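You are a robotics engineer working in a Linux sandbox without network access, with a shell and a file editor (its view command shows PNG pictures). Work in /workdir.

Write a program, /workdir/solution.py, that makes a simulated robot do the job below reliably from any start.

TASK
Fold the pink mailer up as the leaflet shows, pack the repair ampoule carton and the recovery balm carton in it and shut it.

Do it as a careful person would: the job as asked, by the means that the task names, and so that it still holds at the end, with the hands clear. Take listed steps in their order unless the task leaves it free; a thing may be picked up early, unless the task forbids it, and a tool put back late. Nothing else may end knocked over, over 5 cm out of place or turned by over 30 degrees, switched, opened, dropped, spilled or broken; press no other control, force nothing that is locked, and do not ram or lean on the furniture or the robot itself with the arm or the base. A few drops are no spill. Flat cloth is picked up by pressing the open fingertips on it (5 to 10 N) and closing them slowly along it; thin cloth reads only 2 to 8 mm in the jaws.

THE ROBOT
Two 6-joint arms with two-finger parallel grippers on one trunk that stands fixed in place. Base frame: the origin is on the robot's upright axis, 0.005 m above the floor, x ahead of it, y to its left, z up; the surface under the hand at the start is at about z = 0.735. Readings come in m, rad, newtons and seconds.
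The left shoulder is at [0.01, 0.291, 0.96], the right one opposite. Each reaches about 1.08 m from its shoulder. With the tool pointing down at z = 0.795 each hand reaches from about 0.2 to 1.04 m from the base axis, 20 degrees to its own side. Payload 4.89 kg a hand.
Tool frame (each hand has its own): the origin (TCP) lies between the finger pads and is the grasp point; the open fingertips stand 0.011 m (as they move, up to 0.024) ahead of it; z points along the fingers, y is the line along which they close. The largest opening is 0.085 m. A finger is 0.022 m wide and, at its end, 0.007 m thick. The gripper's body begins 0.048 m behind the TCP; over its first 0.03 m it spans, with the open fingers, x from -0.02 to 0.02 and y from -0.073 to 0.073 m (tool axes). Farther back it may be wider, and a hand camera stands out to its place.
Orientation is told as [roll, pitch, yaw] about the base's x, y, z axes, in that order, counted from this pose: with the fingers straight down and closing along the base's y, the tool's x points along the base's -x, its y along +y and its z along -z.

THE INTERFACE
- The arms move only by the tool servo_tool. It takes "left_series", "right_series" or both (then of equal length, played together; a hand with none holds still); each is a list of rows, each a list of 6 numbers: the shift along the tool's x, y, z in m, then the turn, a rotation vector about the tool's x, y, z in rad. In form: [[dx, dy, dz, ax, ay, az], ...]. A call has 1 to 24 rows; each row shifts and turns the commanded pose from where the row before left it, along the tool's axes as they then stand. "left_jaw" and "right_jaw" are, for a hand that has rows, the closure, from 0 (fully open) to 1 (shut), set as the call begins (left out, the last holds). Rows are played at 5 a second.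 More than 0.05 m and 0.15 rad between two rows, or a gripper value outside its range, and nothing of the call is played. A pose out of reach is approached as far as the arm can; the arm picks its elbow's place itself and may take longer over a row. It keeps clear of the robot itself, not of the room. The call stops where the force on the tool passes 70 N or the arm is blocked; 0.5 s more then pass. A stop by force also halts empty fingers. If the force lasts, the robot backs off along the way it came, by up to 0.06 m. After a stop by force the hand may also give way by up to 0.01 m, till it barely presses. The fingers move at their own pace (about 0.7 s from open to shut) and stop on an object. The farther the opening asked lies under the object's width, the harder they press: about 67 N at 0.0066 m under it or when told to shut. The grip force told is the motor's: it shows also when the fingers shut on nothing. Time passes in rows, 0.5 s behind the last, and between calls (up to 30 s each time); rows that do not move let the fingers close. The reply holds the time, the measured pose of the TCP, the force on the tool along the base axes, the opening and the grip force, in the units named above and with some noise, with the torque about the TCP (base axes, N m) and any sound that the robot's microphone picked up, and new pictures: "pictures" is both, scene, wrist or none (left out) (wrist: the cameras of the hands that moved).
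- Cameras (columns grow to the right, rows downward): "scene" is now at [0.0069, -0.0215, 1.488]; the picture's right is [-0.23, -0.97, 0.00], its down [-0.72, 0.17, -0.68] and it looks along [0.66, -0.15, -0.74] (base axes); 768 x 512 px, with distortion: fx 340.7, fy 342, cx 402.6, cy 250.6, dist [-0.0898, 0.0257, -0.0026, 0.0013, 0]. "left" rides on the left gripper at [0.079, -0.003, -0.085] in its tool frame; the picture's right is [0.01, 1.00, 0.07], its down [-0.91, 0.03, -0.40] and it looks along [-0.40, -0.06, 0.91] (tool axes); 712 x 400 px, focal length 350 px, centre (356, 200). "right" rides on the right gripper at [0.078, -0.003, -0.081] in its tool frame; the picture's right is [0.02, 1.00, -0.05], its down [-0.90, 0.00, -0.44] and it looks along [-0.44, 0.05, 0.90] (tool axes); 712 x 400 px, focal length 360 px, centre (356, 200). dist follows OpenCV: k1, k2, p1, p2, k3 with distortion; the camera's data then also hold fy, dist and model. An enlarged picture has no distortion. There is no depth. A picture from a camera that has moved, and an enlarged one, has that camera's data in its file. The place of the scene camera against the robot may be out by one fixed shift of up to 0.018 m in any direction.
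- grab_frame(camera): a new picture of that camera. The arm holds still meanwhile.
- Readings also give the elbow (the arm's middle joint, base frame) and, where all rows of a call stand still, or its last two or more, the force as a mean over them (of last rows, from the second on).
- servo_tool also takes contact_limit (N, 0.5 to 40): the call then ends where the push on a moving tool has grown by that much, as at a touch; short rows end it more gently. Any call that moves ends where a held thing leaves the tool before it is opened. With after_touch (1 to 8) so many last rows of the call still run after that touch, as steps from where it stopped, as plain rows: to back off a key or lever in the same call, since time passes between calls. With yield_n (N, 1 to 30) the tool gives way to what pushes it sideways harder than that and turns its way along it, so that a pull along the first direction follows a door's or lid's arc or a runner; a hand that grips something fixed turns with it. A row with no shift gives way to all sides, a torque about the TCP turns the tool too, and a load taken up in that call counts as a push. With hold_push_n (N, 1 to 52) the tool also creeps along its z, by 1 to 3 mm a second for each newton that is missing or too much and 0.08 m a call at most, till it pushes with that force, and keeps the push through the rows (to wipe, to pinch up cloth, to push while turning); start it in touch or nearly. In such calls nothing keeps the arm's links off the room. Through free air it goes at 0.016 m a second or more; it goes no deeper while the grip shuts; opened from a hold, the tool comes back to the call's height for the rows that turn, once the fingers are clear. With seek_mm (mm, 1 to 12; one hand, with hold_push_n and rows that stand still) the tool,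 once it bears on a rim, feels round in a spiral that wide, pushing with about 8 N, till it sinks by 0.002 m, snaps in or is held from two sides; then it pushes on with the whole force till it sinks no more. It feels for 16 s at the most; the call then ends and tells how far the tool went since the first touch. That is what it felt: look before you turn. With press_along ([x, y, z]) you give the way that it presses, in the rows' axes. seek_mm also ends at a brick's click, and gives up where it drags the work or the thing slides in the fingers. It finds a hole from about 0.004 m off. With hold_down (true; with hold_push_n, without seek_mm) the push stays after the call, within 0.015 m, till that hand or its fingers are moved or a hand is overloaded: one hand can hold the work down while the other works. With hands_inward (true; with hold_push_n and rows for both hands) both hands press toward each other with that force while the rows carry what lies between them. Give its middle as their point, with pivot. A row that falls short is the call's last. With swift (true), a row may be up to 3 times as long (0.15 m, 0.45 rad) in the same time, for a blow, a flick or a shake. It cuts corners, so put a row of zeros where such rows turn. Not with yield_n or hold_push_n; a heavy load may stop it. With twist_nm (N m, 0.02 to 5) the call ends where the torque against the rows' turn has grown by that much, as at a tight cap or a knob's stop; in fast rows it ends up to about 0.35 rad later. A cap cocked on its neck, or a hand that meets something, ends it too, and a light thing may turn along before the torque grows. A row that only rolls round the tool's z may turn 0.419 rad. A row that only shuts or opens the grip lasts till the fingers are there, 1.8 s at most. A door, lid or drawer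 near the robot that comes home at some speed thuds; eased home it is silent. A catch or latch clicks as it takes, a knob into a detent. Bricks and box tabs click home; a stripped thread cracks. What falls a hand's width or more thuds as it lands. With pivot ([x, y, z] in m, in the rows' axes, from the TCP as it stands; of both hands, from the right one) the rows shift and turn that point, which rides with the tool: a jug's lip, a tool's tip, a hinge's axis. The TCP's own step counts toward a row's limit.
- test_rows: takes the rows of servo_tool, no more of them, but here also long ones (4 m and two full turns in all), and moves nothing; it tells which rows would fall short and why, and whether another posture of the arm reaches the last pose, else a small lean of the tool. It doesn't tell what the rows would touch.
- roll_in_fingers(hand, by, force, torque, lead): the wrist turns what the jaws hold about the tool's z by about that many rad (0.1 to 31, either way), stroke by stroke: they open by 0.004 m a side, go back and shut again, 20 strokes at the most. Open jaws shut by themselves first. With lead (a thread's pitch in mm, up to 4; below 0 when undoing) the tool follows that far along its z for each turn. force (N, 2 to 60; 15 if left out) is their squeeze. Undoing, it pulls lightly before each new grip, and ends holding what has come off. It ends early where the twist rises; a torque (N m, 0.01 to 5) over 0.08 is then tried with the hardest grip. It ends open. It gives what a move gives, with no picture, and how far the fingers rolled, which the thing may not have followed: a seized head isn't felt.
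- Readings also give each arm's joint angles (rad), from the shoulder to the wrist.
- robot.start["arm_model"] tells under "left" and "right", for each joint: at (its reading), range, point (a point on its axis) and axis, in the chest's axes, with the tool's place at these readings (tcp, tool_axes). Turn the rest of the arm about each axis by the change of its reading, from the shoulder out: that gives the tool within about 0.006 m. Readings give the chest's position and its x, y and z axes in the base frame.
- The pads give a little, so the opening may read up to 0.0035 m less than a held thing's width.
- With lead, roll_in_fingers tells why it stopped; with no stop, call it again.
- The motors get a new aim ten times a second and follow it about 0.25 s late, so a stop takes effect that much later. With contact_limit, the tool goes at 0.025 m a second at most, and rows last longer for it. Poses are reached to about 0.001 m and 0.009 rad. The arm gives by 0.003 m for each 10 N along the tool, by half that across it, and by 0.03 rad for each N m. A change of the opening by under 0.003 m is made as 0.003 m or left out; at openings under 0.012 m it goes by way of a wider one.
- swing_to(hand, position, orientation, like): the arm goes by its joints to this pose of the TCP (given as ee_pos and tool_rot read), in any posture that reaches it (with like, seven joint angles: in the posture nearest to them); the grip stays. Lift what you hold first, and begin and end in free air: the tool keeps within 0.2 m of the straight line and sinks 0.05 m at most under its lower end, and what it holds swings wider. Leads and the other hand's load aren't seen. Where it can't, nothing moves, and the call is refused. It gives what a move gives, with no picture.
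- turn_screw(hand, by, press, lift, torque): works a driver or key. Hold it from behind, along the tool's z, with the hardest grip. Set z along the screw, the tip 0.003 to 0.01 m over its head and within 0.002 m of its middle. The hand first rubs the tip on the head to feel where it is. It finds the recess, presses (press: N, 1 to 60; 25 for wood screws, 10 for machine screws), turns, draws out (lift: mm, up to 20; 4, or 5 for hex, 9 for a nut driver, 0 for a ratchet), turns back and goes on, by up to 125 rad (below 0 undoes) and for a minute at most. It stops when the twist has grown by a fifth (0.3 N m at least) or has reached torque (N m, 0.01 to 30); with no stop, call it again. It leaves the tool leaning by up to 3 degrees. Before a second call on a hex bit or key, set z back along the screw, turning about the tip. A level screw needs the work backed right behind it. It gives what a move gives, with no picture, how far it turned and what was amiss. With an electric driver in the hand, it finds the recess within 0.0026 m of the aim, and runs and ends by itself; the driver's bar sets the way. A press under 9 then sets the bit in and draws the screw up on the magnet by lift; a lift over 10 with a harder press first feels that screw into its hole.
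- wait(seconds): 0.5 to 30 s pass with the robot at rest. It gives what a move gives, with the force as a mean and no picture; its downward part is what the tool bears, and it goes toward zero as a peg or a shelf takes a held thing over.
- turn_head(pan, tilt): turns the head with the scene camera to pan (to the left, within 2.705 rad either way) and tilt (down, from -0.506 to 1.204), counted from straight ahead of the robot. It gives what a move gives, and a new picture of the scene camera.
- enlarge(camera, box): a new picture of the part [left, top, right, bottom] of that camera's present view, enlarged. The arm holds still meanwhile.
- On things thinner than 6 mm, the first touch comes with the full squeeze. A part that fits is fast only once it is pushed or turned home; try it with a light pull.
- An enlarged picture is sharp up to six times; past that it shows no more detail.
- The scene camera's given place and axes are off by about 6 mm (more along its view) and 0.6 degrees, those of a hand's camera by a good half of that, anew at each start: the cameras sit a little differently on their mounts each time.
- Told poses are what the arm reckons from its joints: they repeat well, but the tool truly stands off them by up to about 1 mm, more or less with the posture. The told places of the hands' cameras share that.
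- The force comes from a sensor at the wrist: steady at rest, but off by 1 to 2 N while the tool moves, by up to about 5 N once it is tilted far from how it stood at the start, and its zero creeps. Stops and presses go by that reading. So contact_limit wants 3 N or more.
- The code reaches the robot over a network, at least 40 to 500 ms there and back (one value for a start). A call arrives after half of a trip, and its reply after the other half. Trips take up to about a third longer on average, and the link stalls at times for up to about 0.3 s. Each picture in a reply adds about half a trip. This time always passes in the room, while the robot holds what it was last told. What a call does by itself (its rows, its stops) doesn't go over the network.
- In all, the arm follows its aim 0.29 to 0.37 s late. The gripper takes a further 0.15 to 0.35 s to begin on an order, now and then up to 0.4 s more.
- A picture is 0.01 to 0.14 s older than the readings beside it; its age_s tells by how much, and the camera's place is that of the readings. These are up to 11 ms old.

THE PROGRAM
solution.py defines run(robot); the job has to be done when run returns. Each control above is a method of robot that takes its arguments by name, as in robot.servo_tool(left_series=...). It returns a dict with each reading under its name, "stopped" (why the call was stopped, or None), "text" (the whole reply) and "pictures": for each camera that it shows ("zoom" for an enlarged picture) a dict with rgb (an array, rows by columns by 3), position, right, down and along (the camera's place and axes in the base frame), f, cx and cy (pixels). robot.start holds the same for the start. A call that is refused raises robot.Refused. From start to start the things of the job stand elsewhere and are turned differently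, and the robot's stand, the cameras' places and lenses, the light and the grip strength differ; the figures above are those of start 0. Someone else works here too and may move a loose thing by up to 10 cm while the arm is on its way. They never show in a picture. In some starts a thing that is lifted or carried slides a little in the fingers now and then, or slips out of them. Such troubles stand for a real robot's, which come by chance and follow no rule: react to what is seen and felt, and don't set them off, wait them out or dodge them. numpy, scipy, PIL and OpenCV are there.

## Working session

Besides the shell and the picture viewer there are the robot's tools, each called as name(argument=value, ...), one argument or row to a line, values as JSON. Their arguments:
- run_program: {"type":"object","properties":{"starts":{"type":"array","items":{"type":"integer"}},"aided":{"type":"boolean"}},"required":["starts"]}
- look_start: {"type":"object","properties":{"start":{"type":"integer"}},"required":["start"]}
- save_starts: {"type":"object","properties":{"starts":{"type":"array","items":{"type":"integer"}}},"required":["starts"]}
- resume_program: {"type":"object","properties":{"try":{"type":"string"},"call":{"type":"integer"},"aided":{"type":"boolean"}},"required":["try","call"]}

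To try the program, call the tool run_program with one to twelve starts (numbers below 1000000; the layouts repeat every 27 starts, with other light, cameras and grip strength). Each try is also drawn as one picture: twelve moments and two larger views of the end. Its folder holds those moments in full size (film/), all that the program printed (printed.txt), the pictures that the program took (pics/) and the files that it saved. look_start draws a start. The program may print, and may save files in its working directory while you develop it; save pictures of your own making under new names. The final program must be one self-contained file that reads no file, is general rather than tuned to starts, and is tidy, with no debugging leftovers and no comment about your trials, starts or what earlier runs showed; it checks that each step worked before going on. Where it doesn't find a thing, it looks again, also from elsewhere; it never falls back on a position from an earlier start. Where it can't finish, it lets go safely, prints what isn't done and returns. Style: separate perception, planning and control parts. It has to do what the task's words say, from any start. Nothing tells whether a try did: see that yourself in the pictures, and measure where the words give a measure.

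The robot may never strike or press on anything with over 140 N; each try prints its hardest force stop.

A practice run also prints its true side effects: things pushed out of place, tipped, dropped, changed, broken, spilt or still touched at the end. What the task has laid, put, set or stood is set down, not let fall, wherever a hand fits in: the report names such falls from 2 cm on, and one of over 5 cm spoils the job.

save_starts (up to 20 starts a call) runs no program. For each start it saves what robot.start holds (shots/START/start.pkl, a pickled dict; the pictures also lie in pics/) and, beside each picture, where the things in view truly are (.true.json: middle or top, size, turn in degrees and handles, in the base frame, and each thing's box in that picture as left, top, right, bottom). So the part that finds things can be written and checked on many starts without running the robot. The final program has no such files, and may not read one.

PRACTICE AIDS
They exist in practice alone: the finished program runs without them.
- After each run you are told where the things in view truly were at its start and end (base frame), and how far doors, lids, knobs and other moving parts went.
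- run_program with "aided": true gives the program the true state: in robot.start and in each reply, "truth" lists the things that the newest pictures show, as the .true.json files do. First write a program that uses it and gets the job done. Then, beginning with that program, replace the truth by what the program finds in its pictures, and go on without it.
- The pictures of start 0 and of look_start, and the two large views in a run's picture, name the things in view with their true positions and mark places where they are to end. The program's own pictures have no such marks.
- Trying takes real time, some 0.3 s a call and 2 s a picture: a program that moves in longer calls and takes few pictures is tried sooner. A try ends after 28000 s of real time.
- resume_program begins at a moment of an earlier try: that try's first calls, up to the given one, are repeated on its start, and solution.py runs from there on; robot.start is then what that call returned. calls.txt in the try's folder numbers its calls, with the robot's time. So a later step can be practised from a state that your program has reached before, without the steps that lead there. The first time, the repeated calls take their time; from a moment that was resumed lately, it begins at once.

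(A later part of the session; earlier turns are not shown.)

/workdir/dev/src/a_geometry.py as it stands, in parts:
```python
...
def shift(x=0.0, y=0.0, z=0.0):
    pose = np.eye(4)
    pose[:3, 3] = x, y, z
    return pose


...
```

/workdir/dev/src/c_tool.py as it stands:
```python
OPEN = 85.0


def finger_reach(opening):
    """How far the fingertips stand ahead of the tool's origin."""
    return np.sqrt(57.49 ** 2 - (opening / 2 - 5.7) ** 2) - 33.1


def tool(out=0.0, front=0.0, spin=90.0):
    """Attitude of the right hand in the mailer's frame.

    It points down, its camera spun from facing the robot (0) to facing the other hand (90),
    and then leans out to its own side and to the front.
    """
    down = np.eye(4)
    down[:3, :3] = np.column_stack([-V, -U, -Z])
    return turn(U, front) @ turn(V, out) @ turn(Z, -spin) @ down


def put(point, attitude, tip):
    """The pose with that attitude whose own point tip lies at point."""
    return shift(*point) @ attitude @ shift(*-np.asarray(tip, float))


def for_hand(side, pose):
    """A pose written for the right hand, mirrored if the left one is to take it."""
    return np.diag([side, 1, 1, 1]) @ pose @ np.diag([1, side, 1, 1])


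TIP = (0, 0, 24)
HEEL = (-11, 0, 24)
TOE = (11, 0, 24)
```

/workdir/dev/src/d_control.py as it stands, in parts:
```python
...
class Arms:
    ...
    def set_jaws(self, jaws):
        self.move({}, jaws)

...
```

View /workdir/runs/024_start0/film.png

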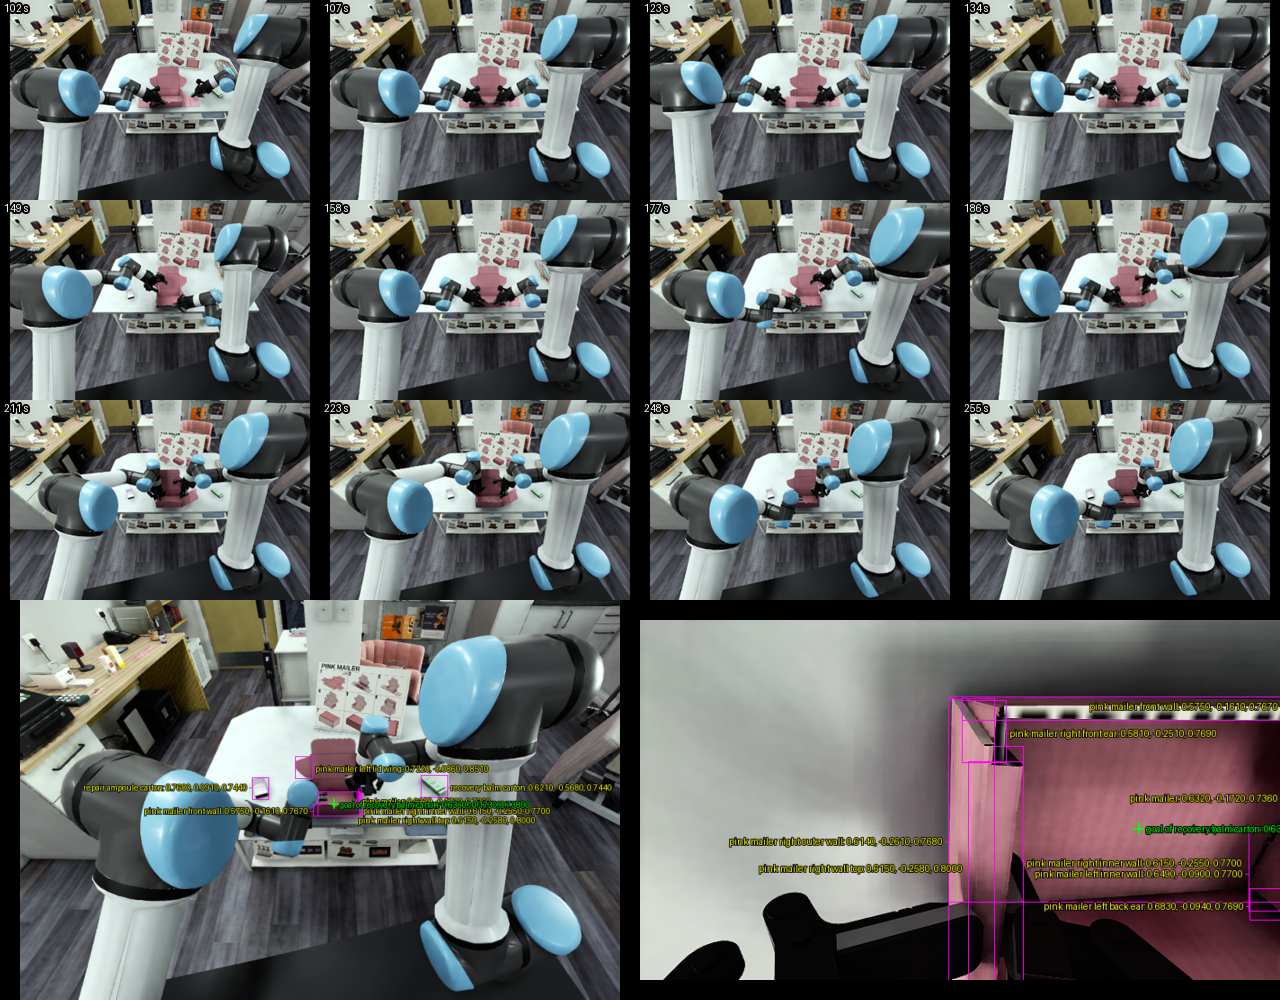

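```bash
cd /workdir/dev; ls -la . src; cat mk.sh
```

```text
.:
total 92
drwxr-xr-x 3 agent agent 4096 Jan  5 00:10 .
drwxr-xr-x 8 agent agent 4096 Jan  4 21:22 ..
-rw-r--r-- 1 agent agent 3685 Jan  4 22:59 dv.py
-rw-r--r-- 1 agent agent 1483 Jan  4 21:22 e1.py
-rw-r--r-- 1 agent agent 1390 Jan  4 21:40 e2.py
-rw-r--r-- 1 agent agent 1173 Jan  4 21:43 e3.py
-rw-r--r-- 1 agent agent 1539 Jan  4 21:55 e4.py
-rw-r--r-- 1 agent agent 1044 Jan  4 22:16 e5.py
-rw-r--r-- 1 agent agent 1499 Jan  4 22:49 e6.py
-rw-r--r-- 1 agent agent 2032 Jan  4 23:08 f1.py
-rw-r--r-- 1 agent agent 3053 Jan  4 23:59 f2.py
-rw-r--r-- 1 agent agent 1929 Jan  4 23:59 f3.py
-rw-r--r-- 1 agent agent 6444 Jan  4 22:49 lib.py
-rwxr-xr-x 1 agent agent  224 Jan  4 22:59 mk.sh
-rw-r--r-- 1 agent agent  753 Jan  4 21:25 mont.py
-rw-r--r-- 1 agent agent  699 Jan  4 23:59 r.py
-rw-r--r-- 1 agent agent 1784 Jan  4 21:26 rect.py
drwxr-xr-x 2 agent agent 4096 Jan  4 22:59 src
-rw-r--r-- 1 agent agent 1357 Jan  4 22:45 tape.py
-rw-r--r-- 1 agent agent 1198 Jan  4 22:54 top.py
-rw-r--r-- 1 agent agent  222 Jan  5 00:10 tp.py

src:
total 24
drwxr-xr-x 2 agent agent 4096 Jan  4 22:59 .
drwxr-xr-x 3 agent agent 4096 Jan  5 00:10 ..
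-rw-r--r-- 1 agent agent 1431 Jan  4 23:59 a_geometry.py
-rw-r--r-- 1 agent agent  985 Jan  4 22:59 c_tool.py
-rw-r--r-- 1 agent agent 4638 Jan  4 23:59 d_control.py
#!/bin/bash
# mk.sh "files" [try call]
cd /workdir/dev; { cat src/a_geometry.py src/c_tool.py src/d_control.py dv.py $1; echo "RESUME = ('$2', ${3:-0})"; cat tape.py; } > ../solution.py; python3 -m py_compile ../solution.py
```

```bash
cd /workdir/dev; cat src/a_geometry.py src/c_tool.py src/d_control.py dv.py
```

```text
import re

import cv2
import numpy as np
from scipy import ndimage
from scipy.optimize import least_squares
from scipy.spatial.transform import Rotation

# ============================================================================
# Geometry
# ============================================================================

U, V, Z = np.eye(3)
LEFT, RIGHT = -1, 1
SIDES = (LEFT, RIGHT)
HAND = {LEFT: "left", RIGHT: "right"}


class Failure(Exception):
    """A step that could not be made to work."""


def sin(degrees):
    return np.sin(np.radians(degrees))


def cos(degrees):
    return np.cos(np.radians(degrees))


def heading(vector):
    return np.degrees(np.arctan2(vector[1], vector[0]))


def wrap(degrees, period=360):
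    return (degrees + period / 2) % period - period / 2


def shift(x=0.0, y=0.0, z=0.0):
    pose = np.eye(4)
    pose[:3, 3] = x, y, z
    return pose


def turn(axis, degrees, about=(0, 0, 0)):
    pose = np.eye(4)
    pose[:3, :3] = cv2.Rodrigues(np.radians(degrees) * np.asarray(axis, float))[0]
    pose[:3, 3] = about - pose[:3, :3] @ about
    return pose


def apply(pose, points):
    return np.asarray(points, float) @ pose[:3, :3].T + pose[:3, 3]


def inverse(pose):
    return np.linalg.inv(pose)


def sweep(start, end, step=7.0):
    """Values from just after start up to end, at most step apart."""
    return np.linspace(start, end, int(np.ceil(abs(end - start) / step)) + 1)[1:]


OPEN = 85.0


def finger_reach(opening):
    """How far the fingertips stand ahead of the tool's origin."""
    return np.sqrt(57.49 ** 2 - (opening / 2 - 5.7) ** 2) - 33.1


def tool(out=0.0, front=0.0, spin=90.0):
    """Attitude of the right hand in the mailer's frame.

    It points down, its camera spun from facing the robot (0) to facing the other hand (90),
    and then leans out to its own side and to the front.
    """
    down = np.eye(4)
    down[:3, :3] = np.column_stack([-V, -U, -Z])
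    return turn(U, front) @ turn(V, out) @ turn(Z, -spin) @ down


def put(point, attitude, tip):
    """The pose with that attitude whose own point tip lies at point."""
    return shift(*point) @ attitude @ shift(*-np.asarray(tip, float))


def for_hand(side, pose):
    """A pose written for the right hand, mirrored if the left one is to take it."""
    return np.diag([side, 1, 1, 1]) @ pose @ np.diag([1, side, 1, 1])


TIP = (0, 0, 24)
HEEL = (-11, 0, 24)
TOE = (11, 0, 24)


# ============================================================================
# Control
# ============================================================================

TOOL_AT_ZERO = np.diag([-1.0, 1.0, -1.0])
MAX_ROWS = 24


class Arms:
    """Moves both hands through absolute poses and keeps the newest readings."""

    def __init__(self, robot):
        self.robot = robot
        self.reading = robot.start
        self.aim = {side: self.pose(side) for side in SIDES}

    def pose(self, side):
        pose = shift(*1000 * np.array(self.reading[HAND[side] + "_ee_pos"]))
        told = Rotation.from_euler("xyz", self.reading[HAND[side] + "_tool_rot"])
        pose[:3, :3] = told.as_matrix() @ TOOL_AT_ZERO
        return pose

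    def force(self, side):
        return np.array(self.reading[HAND[side] + "_force"])

    def opening(self, side):
        return 1000 * self.reading[HAND[side] + "_width"]

    def move(self, paths, jaws=None, step=45.0, swing=8.0, rest=0, carrying=False, **options):
        """Play one pose or a list of poses per hand; tell whether the end was reached."""
        jaws = jaws or {}
        paths = {**{side: self.aim[side] for side in jaws}, **paths}
        tracks = self._interpolate(paths, step, swing, rest)
        while len(next(iter(tracks.values()))) > 1:
            parts = {side: track[:MAX_ROWS + 1] for side, track in tracks.items()}
            order = {HAND[side] + "_series": self._rows(part) for side, part in parts.items()}
            order.update({HAND[side] + "_jaw": float(1 - gap / OPEN) for side, gap in jaws.items()})
            self.reading = self.robot.servo_tool(**order, **options)
            stop = self.reading["stopped"]
            if stop and "left the tool" in stop and not carrying:
                row = int(re.search(r"row (\d+)", stop + " row 1").group(1))
                self.aim.update({side: self.pose(side) for side in parts})
                left_over = {side: track[min(row, len(track) - 1):] for side, track in tracks.items()}
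                tracks = self._interpolate(left_over, step, swing, 0)
            elif stop or "out of reach" in self.reading["text"]:
                self.aim.update({side: self.pose(side) for side in parts})
                return False
            else:
                self.aim.update({side: part[-1] for side, part in parts.items()})
                tracks = {side: track[MAX_ROWS:] for side, track in tracks.items()}
        return True

    def _interpolate(self, paths, step, swing, rest):
        paths = {side: np.reshape(path, (-1, 4, 4)) for side, path in paths.items()}
        tracks = {side: [self.aim[side]] for side in paths}
        for index in range(max(map(len, paths.values()))):
            legs, count = {}, 1
            for side, path in paths.items():
                leg = inverse(tracks[side][-1]) @ path[min(index, len(path) - 1)]
                spin = Rotation.from_matrix(leg[:3, :3]).as_rotvec(degrees=True)
                legs[side] = tracks[side][-1], leg[:3, 3], spin
                size = max(np.linalg.norm(leg[:3, 3]) / step, np.linalg.norm(spin) / swing)
                count = max(count, int(np.ceil(size - 1e-6)))
            for side, (start, way, spin) in legs.items():
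                tracks[side] += [start @ shift(*way * part) @ turn(spin, part)
                                 for part in np.arange(1, count + 1) / count]
        return {side: track + track[-1:] * rest for side, track in tracks.items()}

    @staticmethod
    def _rows(track):
        legs = [inverse(before) @ after for before, after in zip(track, track[1:])]
        return [np.r_[leg[:3, 3] / 1000, Rotation.from_matrix(leg[:3, :3]).as_rotvec()].round(7).tolist()
                for leg in legs]

    def set_jaws(self, jaws):
        self.move({}, jaws)

    def press_down(self, sides, force):
        """From 4 mm above a surface, press on it with that force and with none along it."""
        self.move({side: self.aim[side] for side in sides}, rest=2)
        zero = {side: self.force(side) for side in sides}
        self.move({side: shift(z=-6.5) @ self.aim[side] for side in sides}, step=2.5, rest=2)
        for _ in range(6):
            goals = {}
            for side in sides:
                felt = self.force(side) - zero[side]
                if abs(felt[2] - force) > 0.15 * force or np.hypot(*felt[:2]) > 1.5:
                    along = felt[:2] * force / max(felt[2], force / 4)
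                    goals[side] = shift(*0.25 * along, 0.5 * (felt[2] - force)) @ self.aim[side]
            if not goals:
                return
            self.move(goals, step=3, rest=2)


# ---- dev helpers
np.set_printoptions(suppress=True, linewidth=200, precision=1)
SHORT = lambda n: ''.join(w[0] for w in n.split()[2:]).upper() if n.split()[-1] != 'wing' else n.split()[2][0].upper()+'Wing'
class Spy:
    def __init__(s, robot):
        s.r = robot; s.start = robot.start; s.Refused = robot.Refused; s.truth = {}; s.seen = {}; s.note(robot.start)
    def note(s, r):
        s.seen = {t['name']: t for t in r.get('truth') or []}; s.truth.update(s.seen)
    def __getattr__(s, name):
        def call(**kw):
            r = getattr(s.r, name)(**kw); s.note(r)
            if name in ('servo_tool', 'wait', 'swing_to'):
                odd = [l for l in r['text'].split('\n') if not l.startswith(('time_s','left_','right_','chest','head pan','stopped','stops so')) and 'joints allow' not in l]
                if r['stopped']: odd.insert(0, 'STOP ' + r['stopped'][:70])
                if odd: print(f'  !{s.r.count}', ' | '.join(odd)[:200])
            return r
        return call
class Dev:
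    def __init__(s, robot):
        s.spy = Spy(robot); s.a = Arms(s.spy); s.r = robot; s.z = None; s.frame()
    def true_frame(s):
        d = s.spy.truth; t = d['pink mailer']; c = np.array(t['centre'])*1000
        M = shift(c[0], c[1], s.z or t['foot_top_z'][0]*1000-1.2) @ turn(Z, t['yaw'])
        L = {'front wall': (0,-54), 'back wall': (0,54), 'left outer wall': (-90.7,0), 'right outer wall': (90.7,0)}
        ang = lambda n: abs(s.spy.seen.get('pink mailer '+n, {}).get('now', 9))
        for k, g in (('left', -1), ('right', 1)):
            if ang(k+' outer wall') < 1: L[k+' wall top'] = (g*153.7, 0); L[k+' inner wall'] = (g*160.7, 0)
        A = [(0,0)]; B = [c[:2]]
        for n, p in L.items():
            if 'pink mailer '+n in s.spy.seen: A.append(p); B.append(np.array(d['pink mailer '+n]['pivot'][:2])*1000)
        A = np.array(A)@[1,1j]; B = np.array(B)@[1,1j]
        if len(A) > 3:
            w = ((B-B.mean())*(A-A.mean()).conj()).sum(); w /= abs(w); o = B.mean()-w*A.mean()
            M = shift(o.real, o.imag, M[2,3]) @ turn(Z, np.degrees(np.angle(w)))
        return M
    def frame(s):
        s.M = s.true_frame(); s.z = s.M[2,3]
    def go(s, paths, jaws=None, **kw):
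        return s.a.move({h: s.M@for_hand(h, np.array(p)) for h, p in paths.items()}, jaws, **kw)
    def aim(s, h): return for_hand(h, inverse(s.M)@s.a.aim[h])
    def angles(s):
        seen = s.spy.seen
        A = {SHORT(n): t['now'] for n, t in sorted(seen.items()) if 'now' in t and 'mailer' in n}
        old = getattr(s, 'old', {}); o = ' '.join(f"{n}={v:.0f}" for n, v in A.items() if abs(v-old.get(n, 0)) > .9)
        s.old = {**old, **{n: v for n, v in A.items() if abs(v-old.get(n, 0)) > .9}}
        if 'pink mailer' in seen:
            D = inverse(s.M)@s.true_frame(); t = seen['pink mailer']
            o += f" @{D[0,3]:.0f},{D[1,3]:.0f},{t['centre'][2]*1000-s.z-2.5:.0f} y{heading(D[:,0]):.1f} t{t['tilt']}"
        return o
    def show(s, tag, hands=SIDES, full=False):
        if full: s.old = {}
        print(f'{s.r.count} {tag}:', *[f"{HAND[h][0]}F{','.join(f'{x:.0f}' for x in s.M[:3,:3].T@s.a.force(h))} w{s.a.opening(h):.1f}" for h in hands], s.angles())
    def snap(s, tag='', half=80, at=(0, 30, 50)):
        pic = s.r.start['pictures']['scene']; q = apply(s.M, at)/1000-pic['position']
        x, y = pic['cx']+pic['f']*(q@pic['right'])/(q@pic['along']), pic['cy']+pic['f']*(q@pic['down'])/(q@pic['along'])
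        s.spy.enlarge(camera='scene', box=[int(x-half), int(y-half*2/3), int(x+half), int(y+half*2/3)]); s.old = {}
        print(f'{s.r.count} snap {tag}:', s.angles())
    def cam(s, h): return s.spy.grab_frame(camera=HAND[h])
```

```bash
cd /workdir/dev; cat f1.py f2.py f3.py r.py
```

```text
def slide(d):
    goal = d.M@shift(0,-129)@turn(Z,-2.86)@shift(15,66)
    P = lambda z: put((125,0,z), tool(20), HEEL)
    d.go({s: P(120) for s in SIDES}, {s: 0 for s in SIDES})
    d.go({s: P(7) for s in SIDES}, step=25)
    d.a.press_down(SIDES, 8); d.show('pressed')
    D = goal@inverse(d.M); d.M = goal
    d.a.move({s: D@d.a.aim[s] for s in SIDES}, step=10); d.show('slid')
    d.go({s: P(40) for s in SIDES}, step=15); d.frame()
def back_wall(d):
    W, H = RIGHT, LEFT
    low = turn(Z,15)@tool(front=60, spin=0)
    S = lambda z: put((30,-104,z), low, TOE)
    under = lambda u: put((u,182,24), tool(64), TOE)
    d.go({H: S(30), W: shift(z=30)@under(150)})
    d.go({H: [S(6), S(-5), shift(y=3)@S(-13)], W: under(150)}, step=6); d.show('seesaw')
    d.go({W: under(68)}, step=14); d.show('under')
    d.go({H: [S(-5), S(5), S(35)]}, step=6); d.show('released')
    F = lambda z: put((-10,-20,z), low, TOE)
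    d.go({H: F(35)}); d.go({H: F(7)}, step=8); d.a.press_down([H], 20); d.show('held')
    def arc(a):
        u = 68; v = np.interp(a, (65,100), (182,165))
        return put(apply(turn(U,a,(0,54,1.5)), (u,v,0))+(0,13*sin(a),-11*cos(a)*(a>90)), tool(64), TOE)
    for a0,a in ((11,25),(25,40),(40,65),(65,90),(90,115),(115,137)):
        d.go({W: [arc(x) for x in sweep(a0,a)]}); d.show(f'arc{a}')
    d.snap()
    for k in range(3):
        d.go({W: [arc(x) for x in sweep(137,62)]}); d.show('back')
        if k<2: d.go({W: [arc(x) for x in sweep(62,142)]}); d.show('over')
    d.go({W: [shift(70,20)@arc(62), put((200,-20,150), tool(45), TIP)], H: [F(15), F(40)]}); d.frame()
def front_wall(d):
    H = LEFT
    G = lambda a, r=59: turn(U,90-a,(0,-54,1.5))@put((45,-54,1.5+r), tool(50), (0,0,0))
    d.go({H: [shift(z=70)@G(0,100), G(0,100)]}, {H: 30})
    d.go({H: G(0)}, step=15); d.show('around')
    d.a.set_jaws({H: 0}); d.show('gripped')
    for a0,a in ((0,20),(20,50),(50,90),(90,120),(120,90)):
        d.go({H: [G(x) for x in sweep(a0,a)]}); d.show(f'arc{a}')
        if a==120: d.snap()
    d.snap()
def lean(hold, a): return turn(U, 90-a, (0,-54,1.5))@hold
def ears(d, W):
    for end, wall in ((-1, 90), (1, 78)):
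        def P(a, r=38, dz=0):
            local = np.array([87.5 + r*cos(a) + 1.5*sin(a), end*(54 - r*sin(a) + 11*cos(a)), 24])
            p = apply(turn(U, -end*(90-wall), (0, end*54, 1.5)), local)
            return put((p[0], p[1], max(p[2], 24)+dz), tool(45), TOE)
        d.go({W: [P(-35, 75, 40), P(-35)]})
        d.go({W: [P(x) for x in sweep(-35, 139, 12)]}); d.show('ear', [W])
        d.go({W: [P(x) for x in [*sweep(139, 60, 20), *sweep(60, 139, 16), 139]*2]}); d.show('ear', [W])
        d.go({W: [P(100), P(70), shift(60)@P(70)]}, step=20); d.show('back', [W])
def outer_wall(d, W, pivot=222, tilt=6):
    H = -W; hold = d.aim(H)
    lip = (0, -42.5, 11); R = tool(45, spin=0)
    d.go({W: [put((250, 0, z), R, lip) for z in (110, 40)]}, {W: 85})
    d.go({H: [turn(V, a, (pivot,0,0))@hold for a in sweep(0, tilt, 1.5)], W: put((235,0,10), R, lip)}); d.show('tilted')
    d.go({W: put((203,0,10), R, lip)}, step=12)
    d.go({H: [turn(V, a, (pivot,0,0))@hold for a in sweep(tilt, 0, 1.5)]}); d.show('lowered')
    arc = lambda a: put((90.7+112*cos(a)+1.5*sin(a), 0, 1.5+112*sin(a)), R, lip)
    d.go({H: [lean(hold, a) for a in sweep(90, 65)]})
    d.go({W: [arc(x) for x in sweep(5, 100)]}); d.show('up')
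    d.go({W: [*[arc(x) for x in sweep(100, 30, 10)], shift(110)@arc(30)]})
    d.go({H: [lean(hold, a) for a in sweep(65, 90)]}); d.show('upright')
def grip(r=59): return put((45,-54,1.5+r), tool(50), (0,0,0))
def let_go(d, H):
    d.a.set_jaws({H: 30}); d.go({H: shift(z=70)@d.aim(H)})
def swap(d, W):
    p = d.aim(W); p[2,3] = 150
    d.go({W: [p, grip(140)]}, {W: 30}); d.go({W: grip()}, step=25); d.a.set_jaws({W: 0}); d.show('both')
    let_go(d, -W); d.show('swapped')
def press_ears(d, H):
    w = 26; R = tool(15); corner = (0, w/2+6.5, finger_reach(w))
    P = lambda a, r, u: put((u, 54-r*sin(a), 1.5+r*cos(a)), R, corner)
    p = d.aim(H); p[2,3] = 150
    d.go({H: [p, P(11, 130, 98), P(11, 72, 98)]}, {H: w})
    d.go({H: P(11, 61.5, 98)}, step=3); d.show('touch')
    for a, u in ((18, 90), (25, 86), (33.5, 85)):
        d.go({H: P(a, 61, u)}, step=3); d.show(f'drag{a}')
    d.go({H: shift(z=-3)@d.aim(H)}, step=2); d.show('press'); d.snap()
def inner_wall(d, W):
    w = 38; R = tool(0, spin=0); ball = (0, w/2+5, finger_reach(w)-5)
    up = lambda a: put((99+131*cos(a), 0, 131*sin(a)-24), R, ball)
    d.go({W: [shift(30,0,100)@up(30), shift(30)@up(30)]}, {W: w})
    d.go({W: [up(x) for x in sweep(29, 90)]}); d.show('up')
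    over = lambda f: put((90.7-7*sin(f/2)-34*sin(f)+8.5*cos(f), 0, 64.5+7*cos(f/2)+34*cos(f)+8.5*sin(f)), R, ball)
    pinch = lambda w, z, out=0: put((92.7, 0, z), tool(out, spin=0), (0,-w/2,finger_reach(w)))
    d.go({W: [*[over(x) for x in sweep(0, 110, 10)], pinch(w, 26)]}, step=7); d.show('down')
    for w, z, out in ((29, 24, 0), (26, 15, 0), (20, 15, 1), (15, 16, 3), (11, 17, 3)):
        d.go({W: pinch(w, z, out)}, {W: w}, step=2, rest=1); d.show(f'pinch{w}')
def side_grip(z=56, front=40): return put((87.2,-22,z), tool(0, front, 0), (0,0,0))
def hold_side(d, H):
    d.go({H: shift(0,-30,0)@side_grip(130)}, {H: 34}); d.go({H: [side_grip(100), side_grip()]}, step=20); d.a.set_jaws({H: 8.5}); d.show('holding')
def drop_side(d, H):
    d.a.set_jaws({H: 30}); d.go({H: [side_grip(100), shift(60,-20,0)@side_grip(130)]})
def latch(d, W):
    R = tool(0, spin=0)
    d.a.set_jaws({W: 26}); d.go({W: put((87,0,105), R, (0,0,0))}); d.a.set_jaws({W: 0}); d.show('open')
    for z in (68, 60, 54, 80):
        d.go({W: put((84,0,z), R, TIP)}, step=4); d.show(f'top{z}')
    d.go({W: put((150,-30,150), R, TIP)})
def pack(d, W, name, first):
    d.spy.grab_frame(camera='scene'); t = d.spy.truth[name]; w, l, h = 1000*np.array(t['size'])
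    S = np.diag([W,1,1,1]); C = S@inverse(d.M)@shift(t['centre'][0]*1000, t['centre'][1]*1000, d.z)@turn(Z, t['yaw'])@S
    G = put((0,-22,7), tool(0, 15, 0), (0,0,finger_reach(w)))
    d.go({W: shift(z=100)@C@G}, {W: w+24}); d.go({W: C@G}, step=25); 
    for g in (w+2, w-1, w-4, w-7):
        d.a.move({}, {W: g}, rest=3); f = d.a.reading[HAND[W]+'_grasp_force']; print(w, g, d.a.opening(W), f)
        if f > 25 and g < w-2: break
    B = shift(0,-52.5+16+w/2,4)@turn(Z,-90)@turn(U,-15,(0,l/2,0))
    d.go({W: [shift(z=80)@C@G, shift(z=75)@B@G]}); d.go({W: shift(z=25)@B@G}, step=12); d.go({W: B@G}, step=5, contact_limit=4); d.show('placed', [W]); d.snap()
    d.a.set_jaws({W: w+4}); d.show('open', [W]); d.go({W: shift(z=75)@B@G})
    if first:
        P = lambda v, z: put((0,v,z), tool(0,8,0), HEEL)
        d.go({W: P(-12, 100)}, {W: 0}); d.go({W: P(-12, h+7)}); d.a.press_down([W], 4); d.go({W: shift(y=42)@d.aim(W)}, step=8); d.show('pushed', [W]); d.go({W: [P(25,40), P(-10,120)]})
    d.go({W: put((200,-30,150), tool(0,0,45), TIP)}); d.snap(); t = d.spy.truth[name]; print(apply(inverse(d.M), 1000*np.array(t['centre'])), t['yaw'], t['tilt'])
def run(robot):
    d = Dev(robot); slide(d); back_wall(d); front_wall(d)
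    d.go({LEFT: shift(0,30,1)@d.aim(LEFT)}, step=10); d.frame(); d.show('pushed')
    ears(d, RIGHT); d.snap(); swap(d, RIGHT); ears(d, LEFT); outer_wall(d, LEFT); swap(d, LEFT); outer_wall(d, RIGHT, 92, 8.5)
    press_ears(d, RIGHT); let_go(d, LEFT); d.show('free'); inner_wall(d, LEFT); latch(d, LEFT)
    d.go({RIGHT: shift(0,-10,60)@d.aim(RIGHT)}, step=10)
    d.frame(); hold_side(d, LEFT); inner_wall(d, RIGHT)
    if d.a.opening(RIGHT) > 14: return
    latch(d, RIGHT); drop_side(d, LEFT); d.frame()
    pack(d, LEFT, 'repair ampoule carton', True); d.frame(); pack(d, RIGHT, 'recovery balm carton', False); d.frame()
```

```bash
cd /workdir/dev; cat tape.py tp.py mont.py top.py; ls ../runs; cat ../runs/024_start0/printed.txt | tail -90
```

```text
# ---- dev harness: record replies, replay the first N on a resumed try
import pickle as _pk, sys as _sys, io as _io
class Tape:
    def __init__(s, robot, src, n):
        s._r = robot; s.Refused = robot.Refused; s._old = []; s.count = 0; s._out = _sys.stdout
        s._f = open('tape.pkl', 'wb'); s.start = robot.start
        if src:
            f = open(f'/workdir/runs/{src}/tape.pkl', 'rb'); s.start = _pk.load(f)
            s._old = [_pk.load(f) for _ in range(n)]; _sys.stdout = _io.StringIO()
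        _pk.dump(dict(s.start), s._f)
    def __getattr__(s, name):
        def call(**kw):
            s.count += 1
            if s._old:
                nm, k, r = s._old.pop(0)
                same = nm == name and k.keys() == kw.keys() and all(k[a] == kw[a] or (np.shape(k[a]) == np.shape(kw[a]) and not isinstance(k[a], str) and np.allclose(k[a], kw[a], atol=2e-5)) for a in k)
                if not same: print('REPLAY DIFFERS at', s.count, nm, name, file=s._out)
                if not s._old: _sys.stdout = s._out
            else:
                try: r = getattr(s._r, name)(**kw)
                except s.Refused as e: r = str(e)
            _pk.dump((name, kw, r), s._f); s._f.flush()
            if isinstance(r, str): raise s.Refused(r)
            return r
        return call
_run = run
def run(robot):
    _run(Tape(robot, *RESUME))
import pickle,sys,glob
def load(run):
    f=open(glob.glob(f'/workdir/runs/{run}*/tape.pkl')[0],'rb'); out=[('start',{},pickle.load(f))]
    try:
        while 1: out.append(pickle.load(f))
    except EOFError: return out
import sys,glob
from PIL import Image, ImageDraw
# mont.py cols scale files...
cols=int(sys.argv[1]); sc=float(sys.argv[2]); fs=sys.argv[3:]
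if not fs:
    run=sorted(glob.glob('/workdir/runs/*'))[-1]
    fs=[f for f in sorted(glob.glob(run+'/pics/*.png')) if '/000_' not in f]
ims=[Image.open(f) for f in fs]
w=int(max(i.size[0] for i in ims)*sc); h=int(max(i.size[1] for i in ims)*sc)
W=Image.new('RGB',(w*cols,h*((len(ims)+cols-1)//cols)))
for k,i in enumerate(ims):
    j=i.convert('RGB').resize((int(i.size[0]*sc),int(i.size[1]*sc)),Image.LANCZOS); D=ImageDraw.Draw(j); D.rectangle([0,0,70,12],fill='black'); D.text((2,0),fs[k].split('/')[-1][:-4],fill='yellow')
    W.paste(j,((k%cols)*w,(k//cols)*h))
W.save('/workdir/pics/m.png'); print(W.size)
import numpy as np, pickle, json, cv2, sys
def project(c,P):
    q=P-np.array(c['position']); z=q@c['along']; x=q@c['right']/z; y=q@c['down']/z
    if 'dist' in c:
        k1,k2,p1,p2,k3=c['dist']; r=x*x+y*y; g=1+k1*r+k2*r*r+k3*r**3
        x,y=x*g+2*p1*x*y+p2*(r+2*x*x), y*g+p1*(r+2*y*y)+2*p2*x*y
    return c['cx']+c['f']*x-.5, c['cy']+c.get('fy',c['f'])*y-.5
out=[]
for i in range(12):
    s=pickle.load(open(f'shots/{i}/start.pkl','rb')); c=s['pictures']['scene']
    print(i,{k:c[k] for k in ('f','dist','model') if k in c}, c['rgb'].shape, [('dist' in s['pictures'][h], s['pictures'][h]['f']) for h in ('left','right')])
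    z=[t for t in json.load(open(f'shots/{i}/pics/000_scene.true.json'))['things'] if t['name']=='pink mailer'][0]['foot_top_z'][0]
    Y,X=np.meshgrid(np.arange(.8,-.8,-.0035),np.arange(1.4,.4,-.0035))
    x,y=project(c,np.dstack([X,Y,X*0+z]))
    im=cv2.remap(c['rgb'][...,::-1].copy(),x.astype('f'),y.astype('f'),cv2.INTER_LINEAR)
    for gx in (.5,.6,.7,.8,.9,1.,1.1,1.2): cv2.circle(im,(int(.8/.0035),int((1.4-gx)/.0035)),2,(0,0,255) if gx!=.7 else (255,0,0),-1)
    out.append(im)
cv2.imwrite('pics/m.png',np.vstack([np.hstack(out[k:k+3]) for k in range(0,12,3)]))
002_start0
003_start0
004_start0
005_start0
006_start0
007_start0
008_start0
009_start0
010_start0
011_start0
012_start0
013_start0
014_start0
015_start0
016_start0
017_start0
018_start0
019_start0
020_start0
021_start0
022_start0
023_start0
024_start0
92 snap : BW=84 FW=90 LFE=90 LIW=1 LOW=42 LWT=1 L=-3 RBE=89 RFE=85 RIW=1 RWing=9 ROW=37 RWT=1 @-0,1,-0 y0.2 t0
94 free: lF1,1,1 w30.0 rF-0,-1,10 w26.1  @-0,1,-0 y0.2 t0
96 up: lF-1,0,0 w38.1 rF-0,-0,9 w26.1 LIW=3 LOW=88 LWT=4 RBE=91 RFE=86 RWing=8 @0,1,-0 y0.2 t0
97 down: lF-1,0,3 w38.1 rF0,-0,9 w26.1 BW=85 LIW=50 LOW=90 LWT=95 @1,0,-0 y0.3 t0
98 pinch29: lF2,1,1 w29.1 rF0,-1,9 w26.7 LIW=60 LWT=96 RBE=93 RFE=89 @3,1,-0 y0.3 t0
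99 pinch26: lF4,-1,7 w26.4 rF0,-1,9 w26.7 LIW=64 RWing=7 @3,1,-0 y0.3 t0
100 pinch20: lF4,-1,7 w21.9 rF0,-0,8 w26.7 FW=91 LIW=80 LOW=89 LWT=86 RBE=92 RFE=88 @1,1,-0 y0.2 t0
  !101 STOP stopped in row 3 (left hand): the held thing left the tool; the comman
102 pinch15: lF1,0,0 w13.5 rF-0,-1,5 w25.5 BW=83 FW=89 LIW=106 LWT=70 RWing=12 @1,1,-0 y0.2 t0
103 pinch11: lF-0,1,0 w11.1 rF-0,-1,5 w25.5 LIW=109 RBE=89 RFE=84 @-1,1,-0 y0.3 t0
106 open: lF0,0,-0 w0.0 rF0,-1,5 w25.5  @-1,1,-0 y0.3 t0
107 top68: lF-0,0,2 w0.0 rF0,-1,5 w25.5  @-1,1,-0 y0.3 t0
108 top60: lF-1,-3,15 w0.0 rF0,-1,5 w25.5 RWing=13 @-1,1,-0 y0.3 t0
109 top54: lF-3,-6,25 w0.0 rF0,-1,4 w25.5 FW=88 LOW=90 @-1,1,-0 y0.3 t0
110 top80: lF-0,0,-0 w0.0 rF0,-2,5 w25.5 L=-2 @-1,1,-0 y0.3 t0
115 holding: lF-2,-3,3 w9.3 rF-0,0,0 w25.5 BW=82 FW=82 LIW=110 RBE=74 RFE=74 RWing=14 @1,-0,-0 y-0.4 t0
117 up: lF-1,-2,3 w9.3 rF1,0,0 w37.5 RBE=89 RFE=89 RIW=4 ROW=89 RWT=4 @1,-1,-0 y-0.4 t0
  !118 STOP stopped in row 16 (left hand): the held thing left the tool; the comma
119 down: lF-22,-6,3 w9.9 rF25,3,14 w43.2 LFE=91 LIW=108 LWT=71 RBE=91 RFE=91 RIW=110 ROW=91 RWT=68 @-18,1,-0 y0.2 t0
120 pinch29: lF-20,-5,3 w9.9 rF15,4,18 w43.2 RWT=70 @-17,1,-0 y0.2 t0
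121 pinch26: lF-19,-5,2 w9.9 rF12,0,32 w44.1 RIW=105 RWT=75 @-17,1,-0 y0.2 t0
122 pinch20: lF-15,-4,2 w9.6 rF4,-0,30 w44.4 RIW=104 RWT=76 @-15,1,-0 y-0.0 t0
123 pinch15: lF-8,-3,2 w9.6 rF-0,2,22 w44.4 LWT=72 RBE=90 RFE=90 @-13,1,-0 y0.2 t0
124 pinch11: lF-5,-3,2 w9.6 rF-3,1,20 w44.4 LFE=90 RIW=103 RWT=78 @-11,1,-0 y0.1 t0
```

View /workdir/start0/pics/000_scene.png

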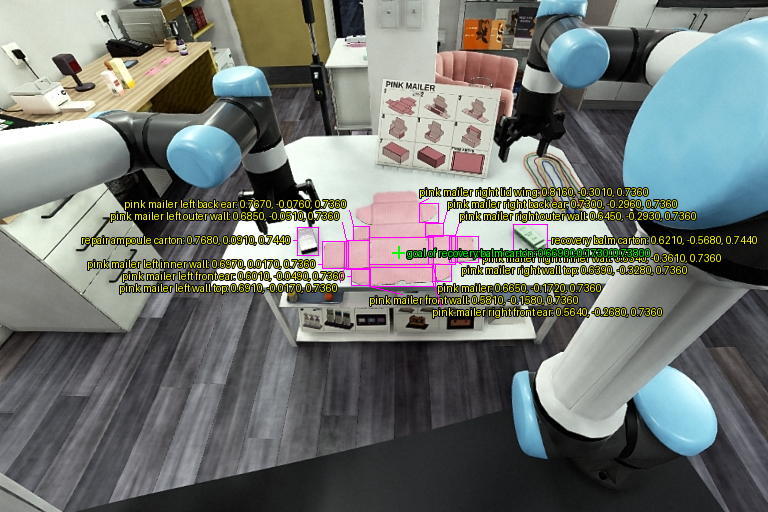

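```bash
cd /workdir/dev; python3 - <<'E'
s=open('f2.py').read()
s=s.replace("w = 38; R = tool(0, spin=0); ball","w = 48; R = tool(0, spin=0); ball")
s=s.replace("pinch(w, 26)]}, step=7)","shift(10)@pinch(w, 26)]}, step=7)")
s=s.replace("(15, 16, 3), (11, 17, 3))","(14, 16, 3), (8, 17, 3))")
open('f2.py','w').write(s)
s=open('f3.py').read()
s=s.replace("d.a.set_jaws({H: 8.5})","d.a.set_jaws({H: 5})")
open('f3.py','w').write(s)
E
./mk.sh "f1.py f2.py f3.py r.py" 021_start0 92
```

```text
(no output)
```

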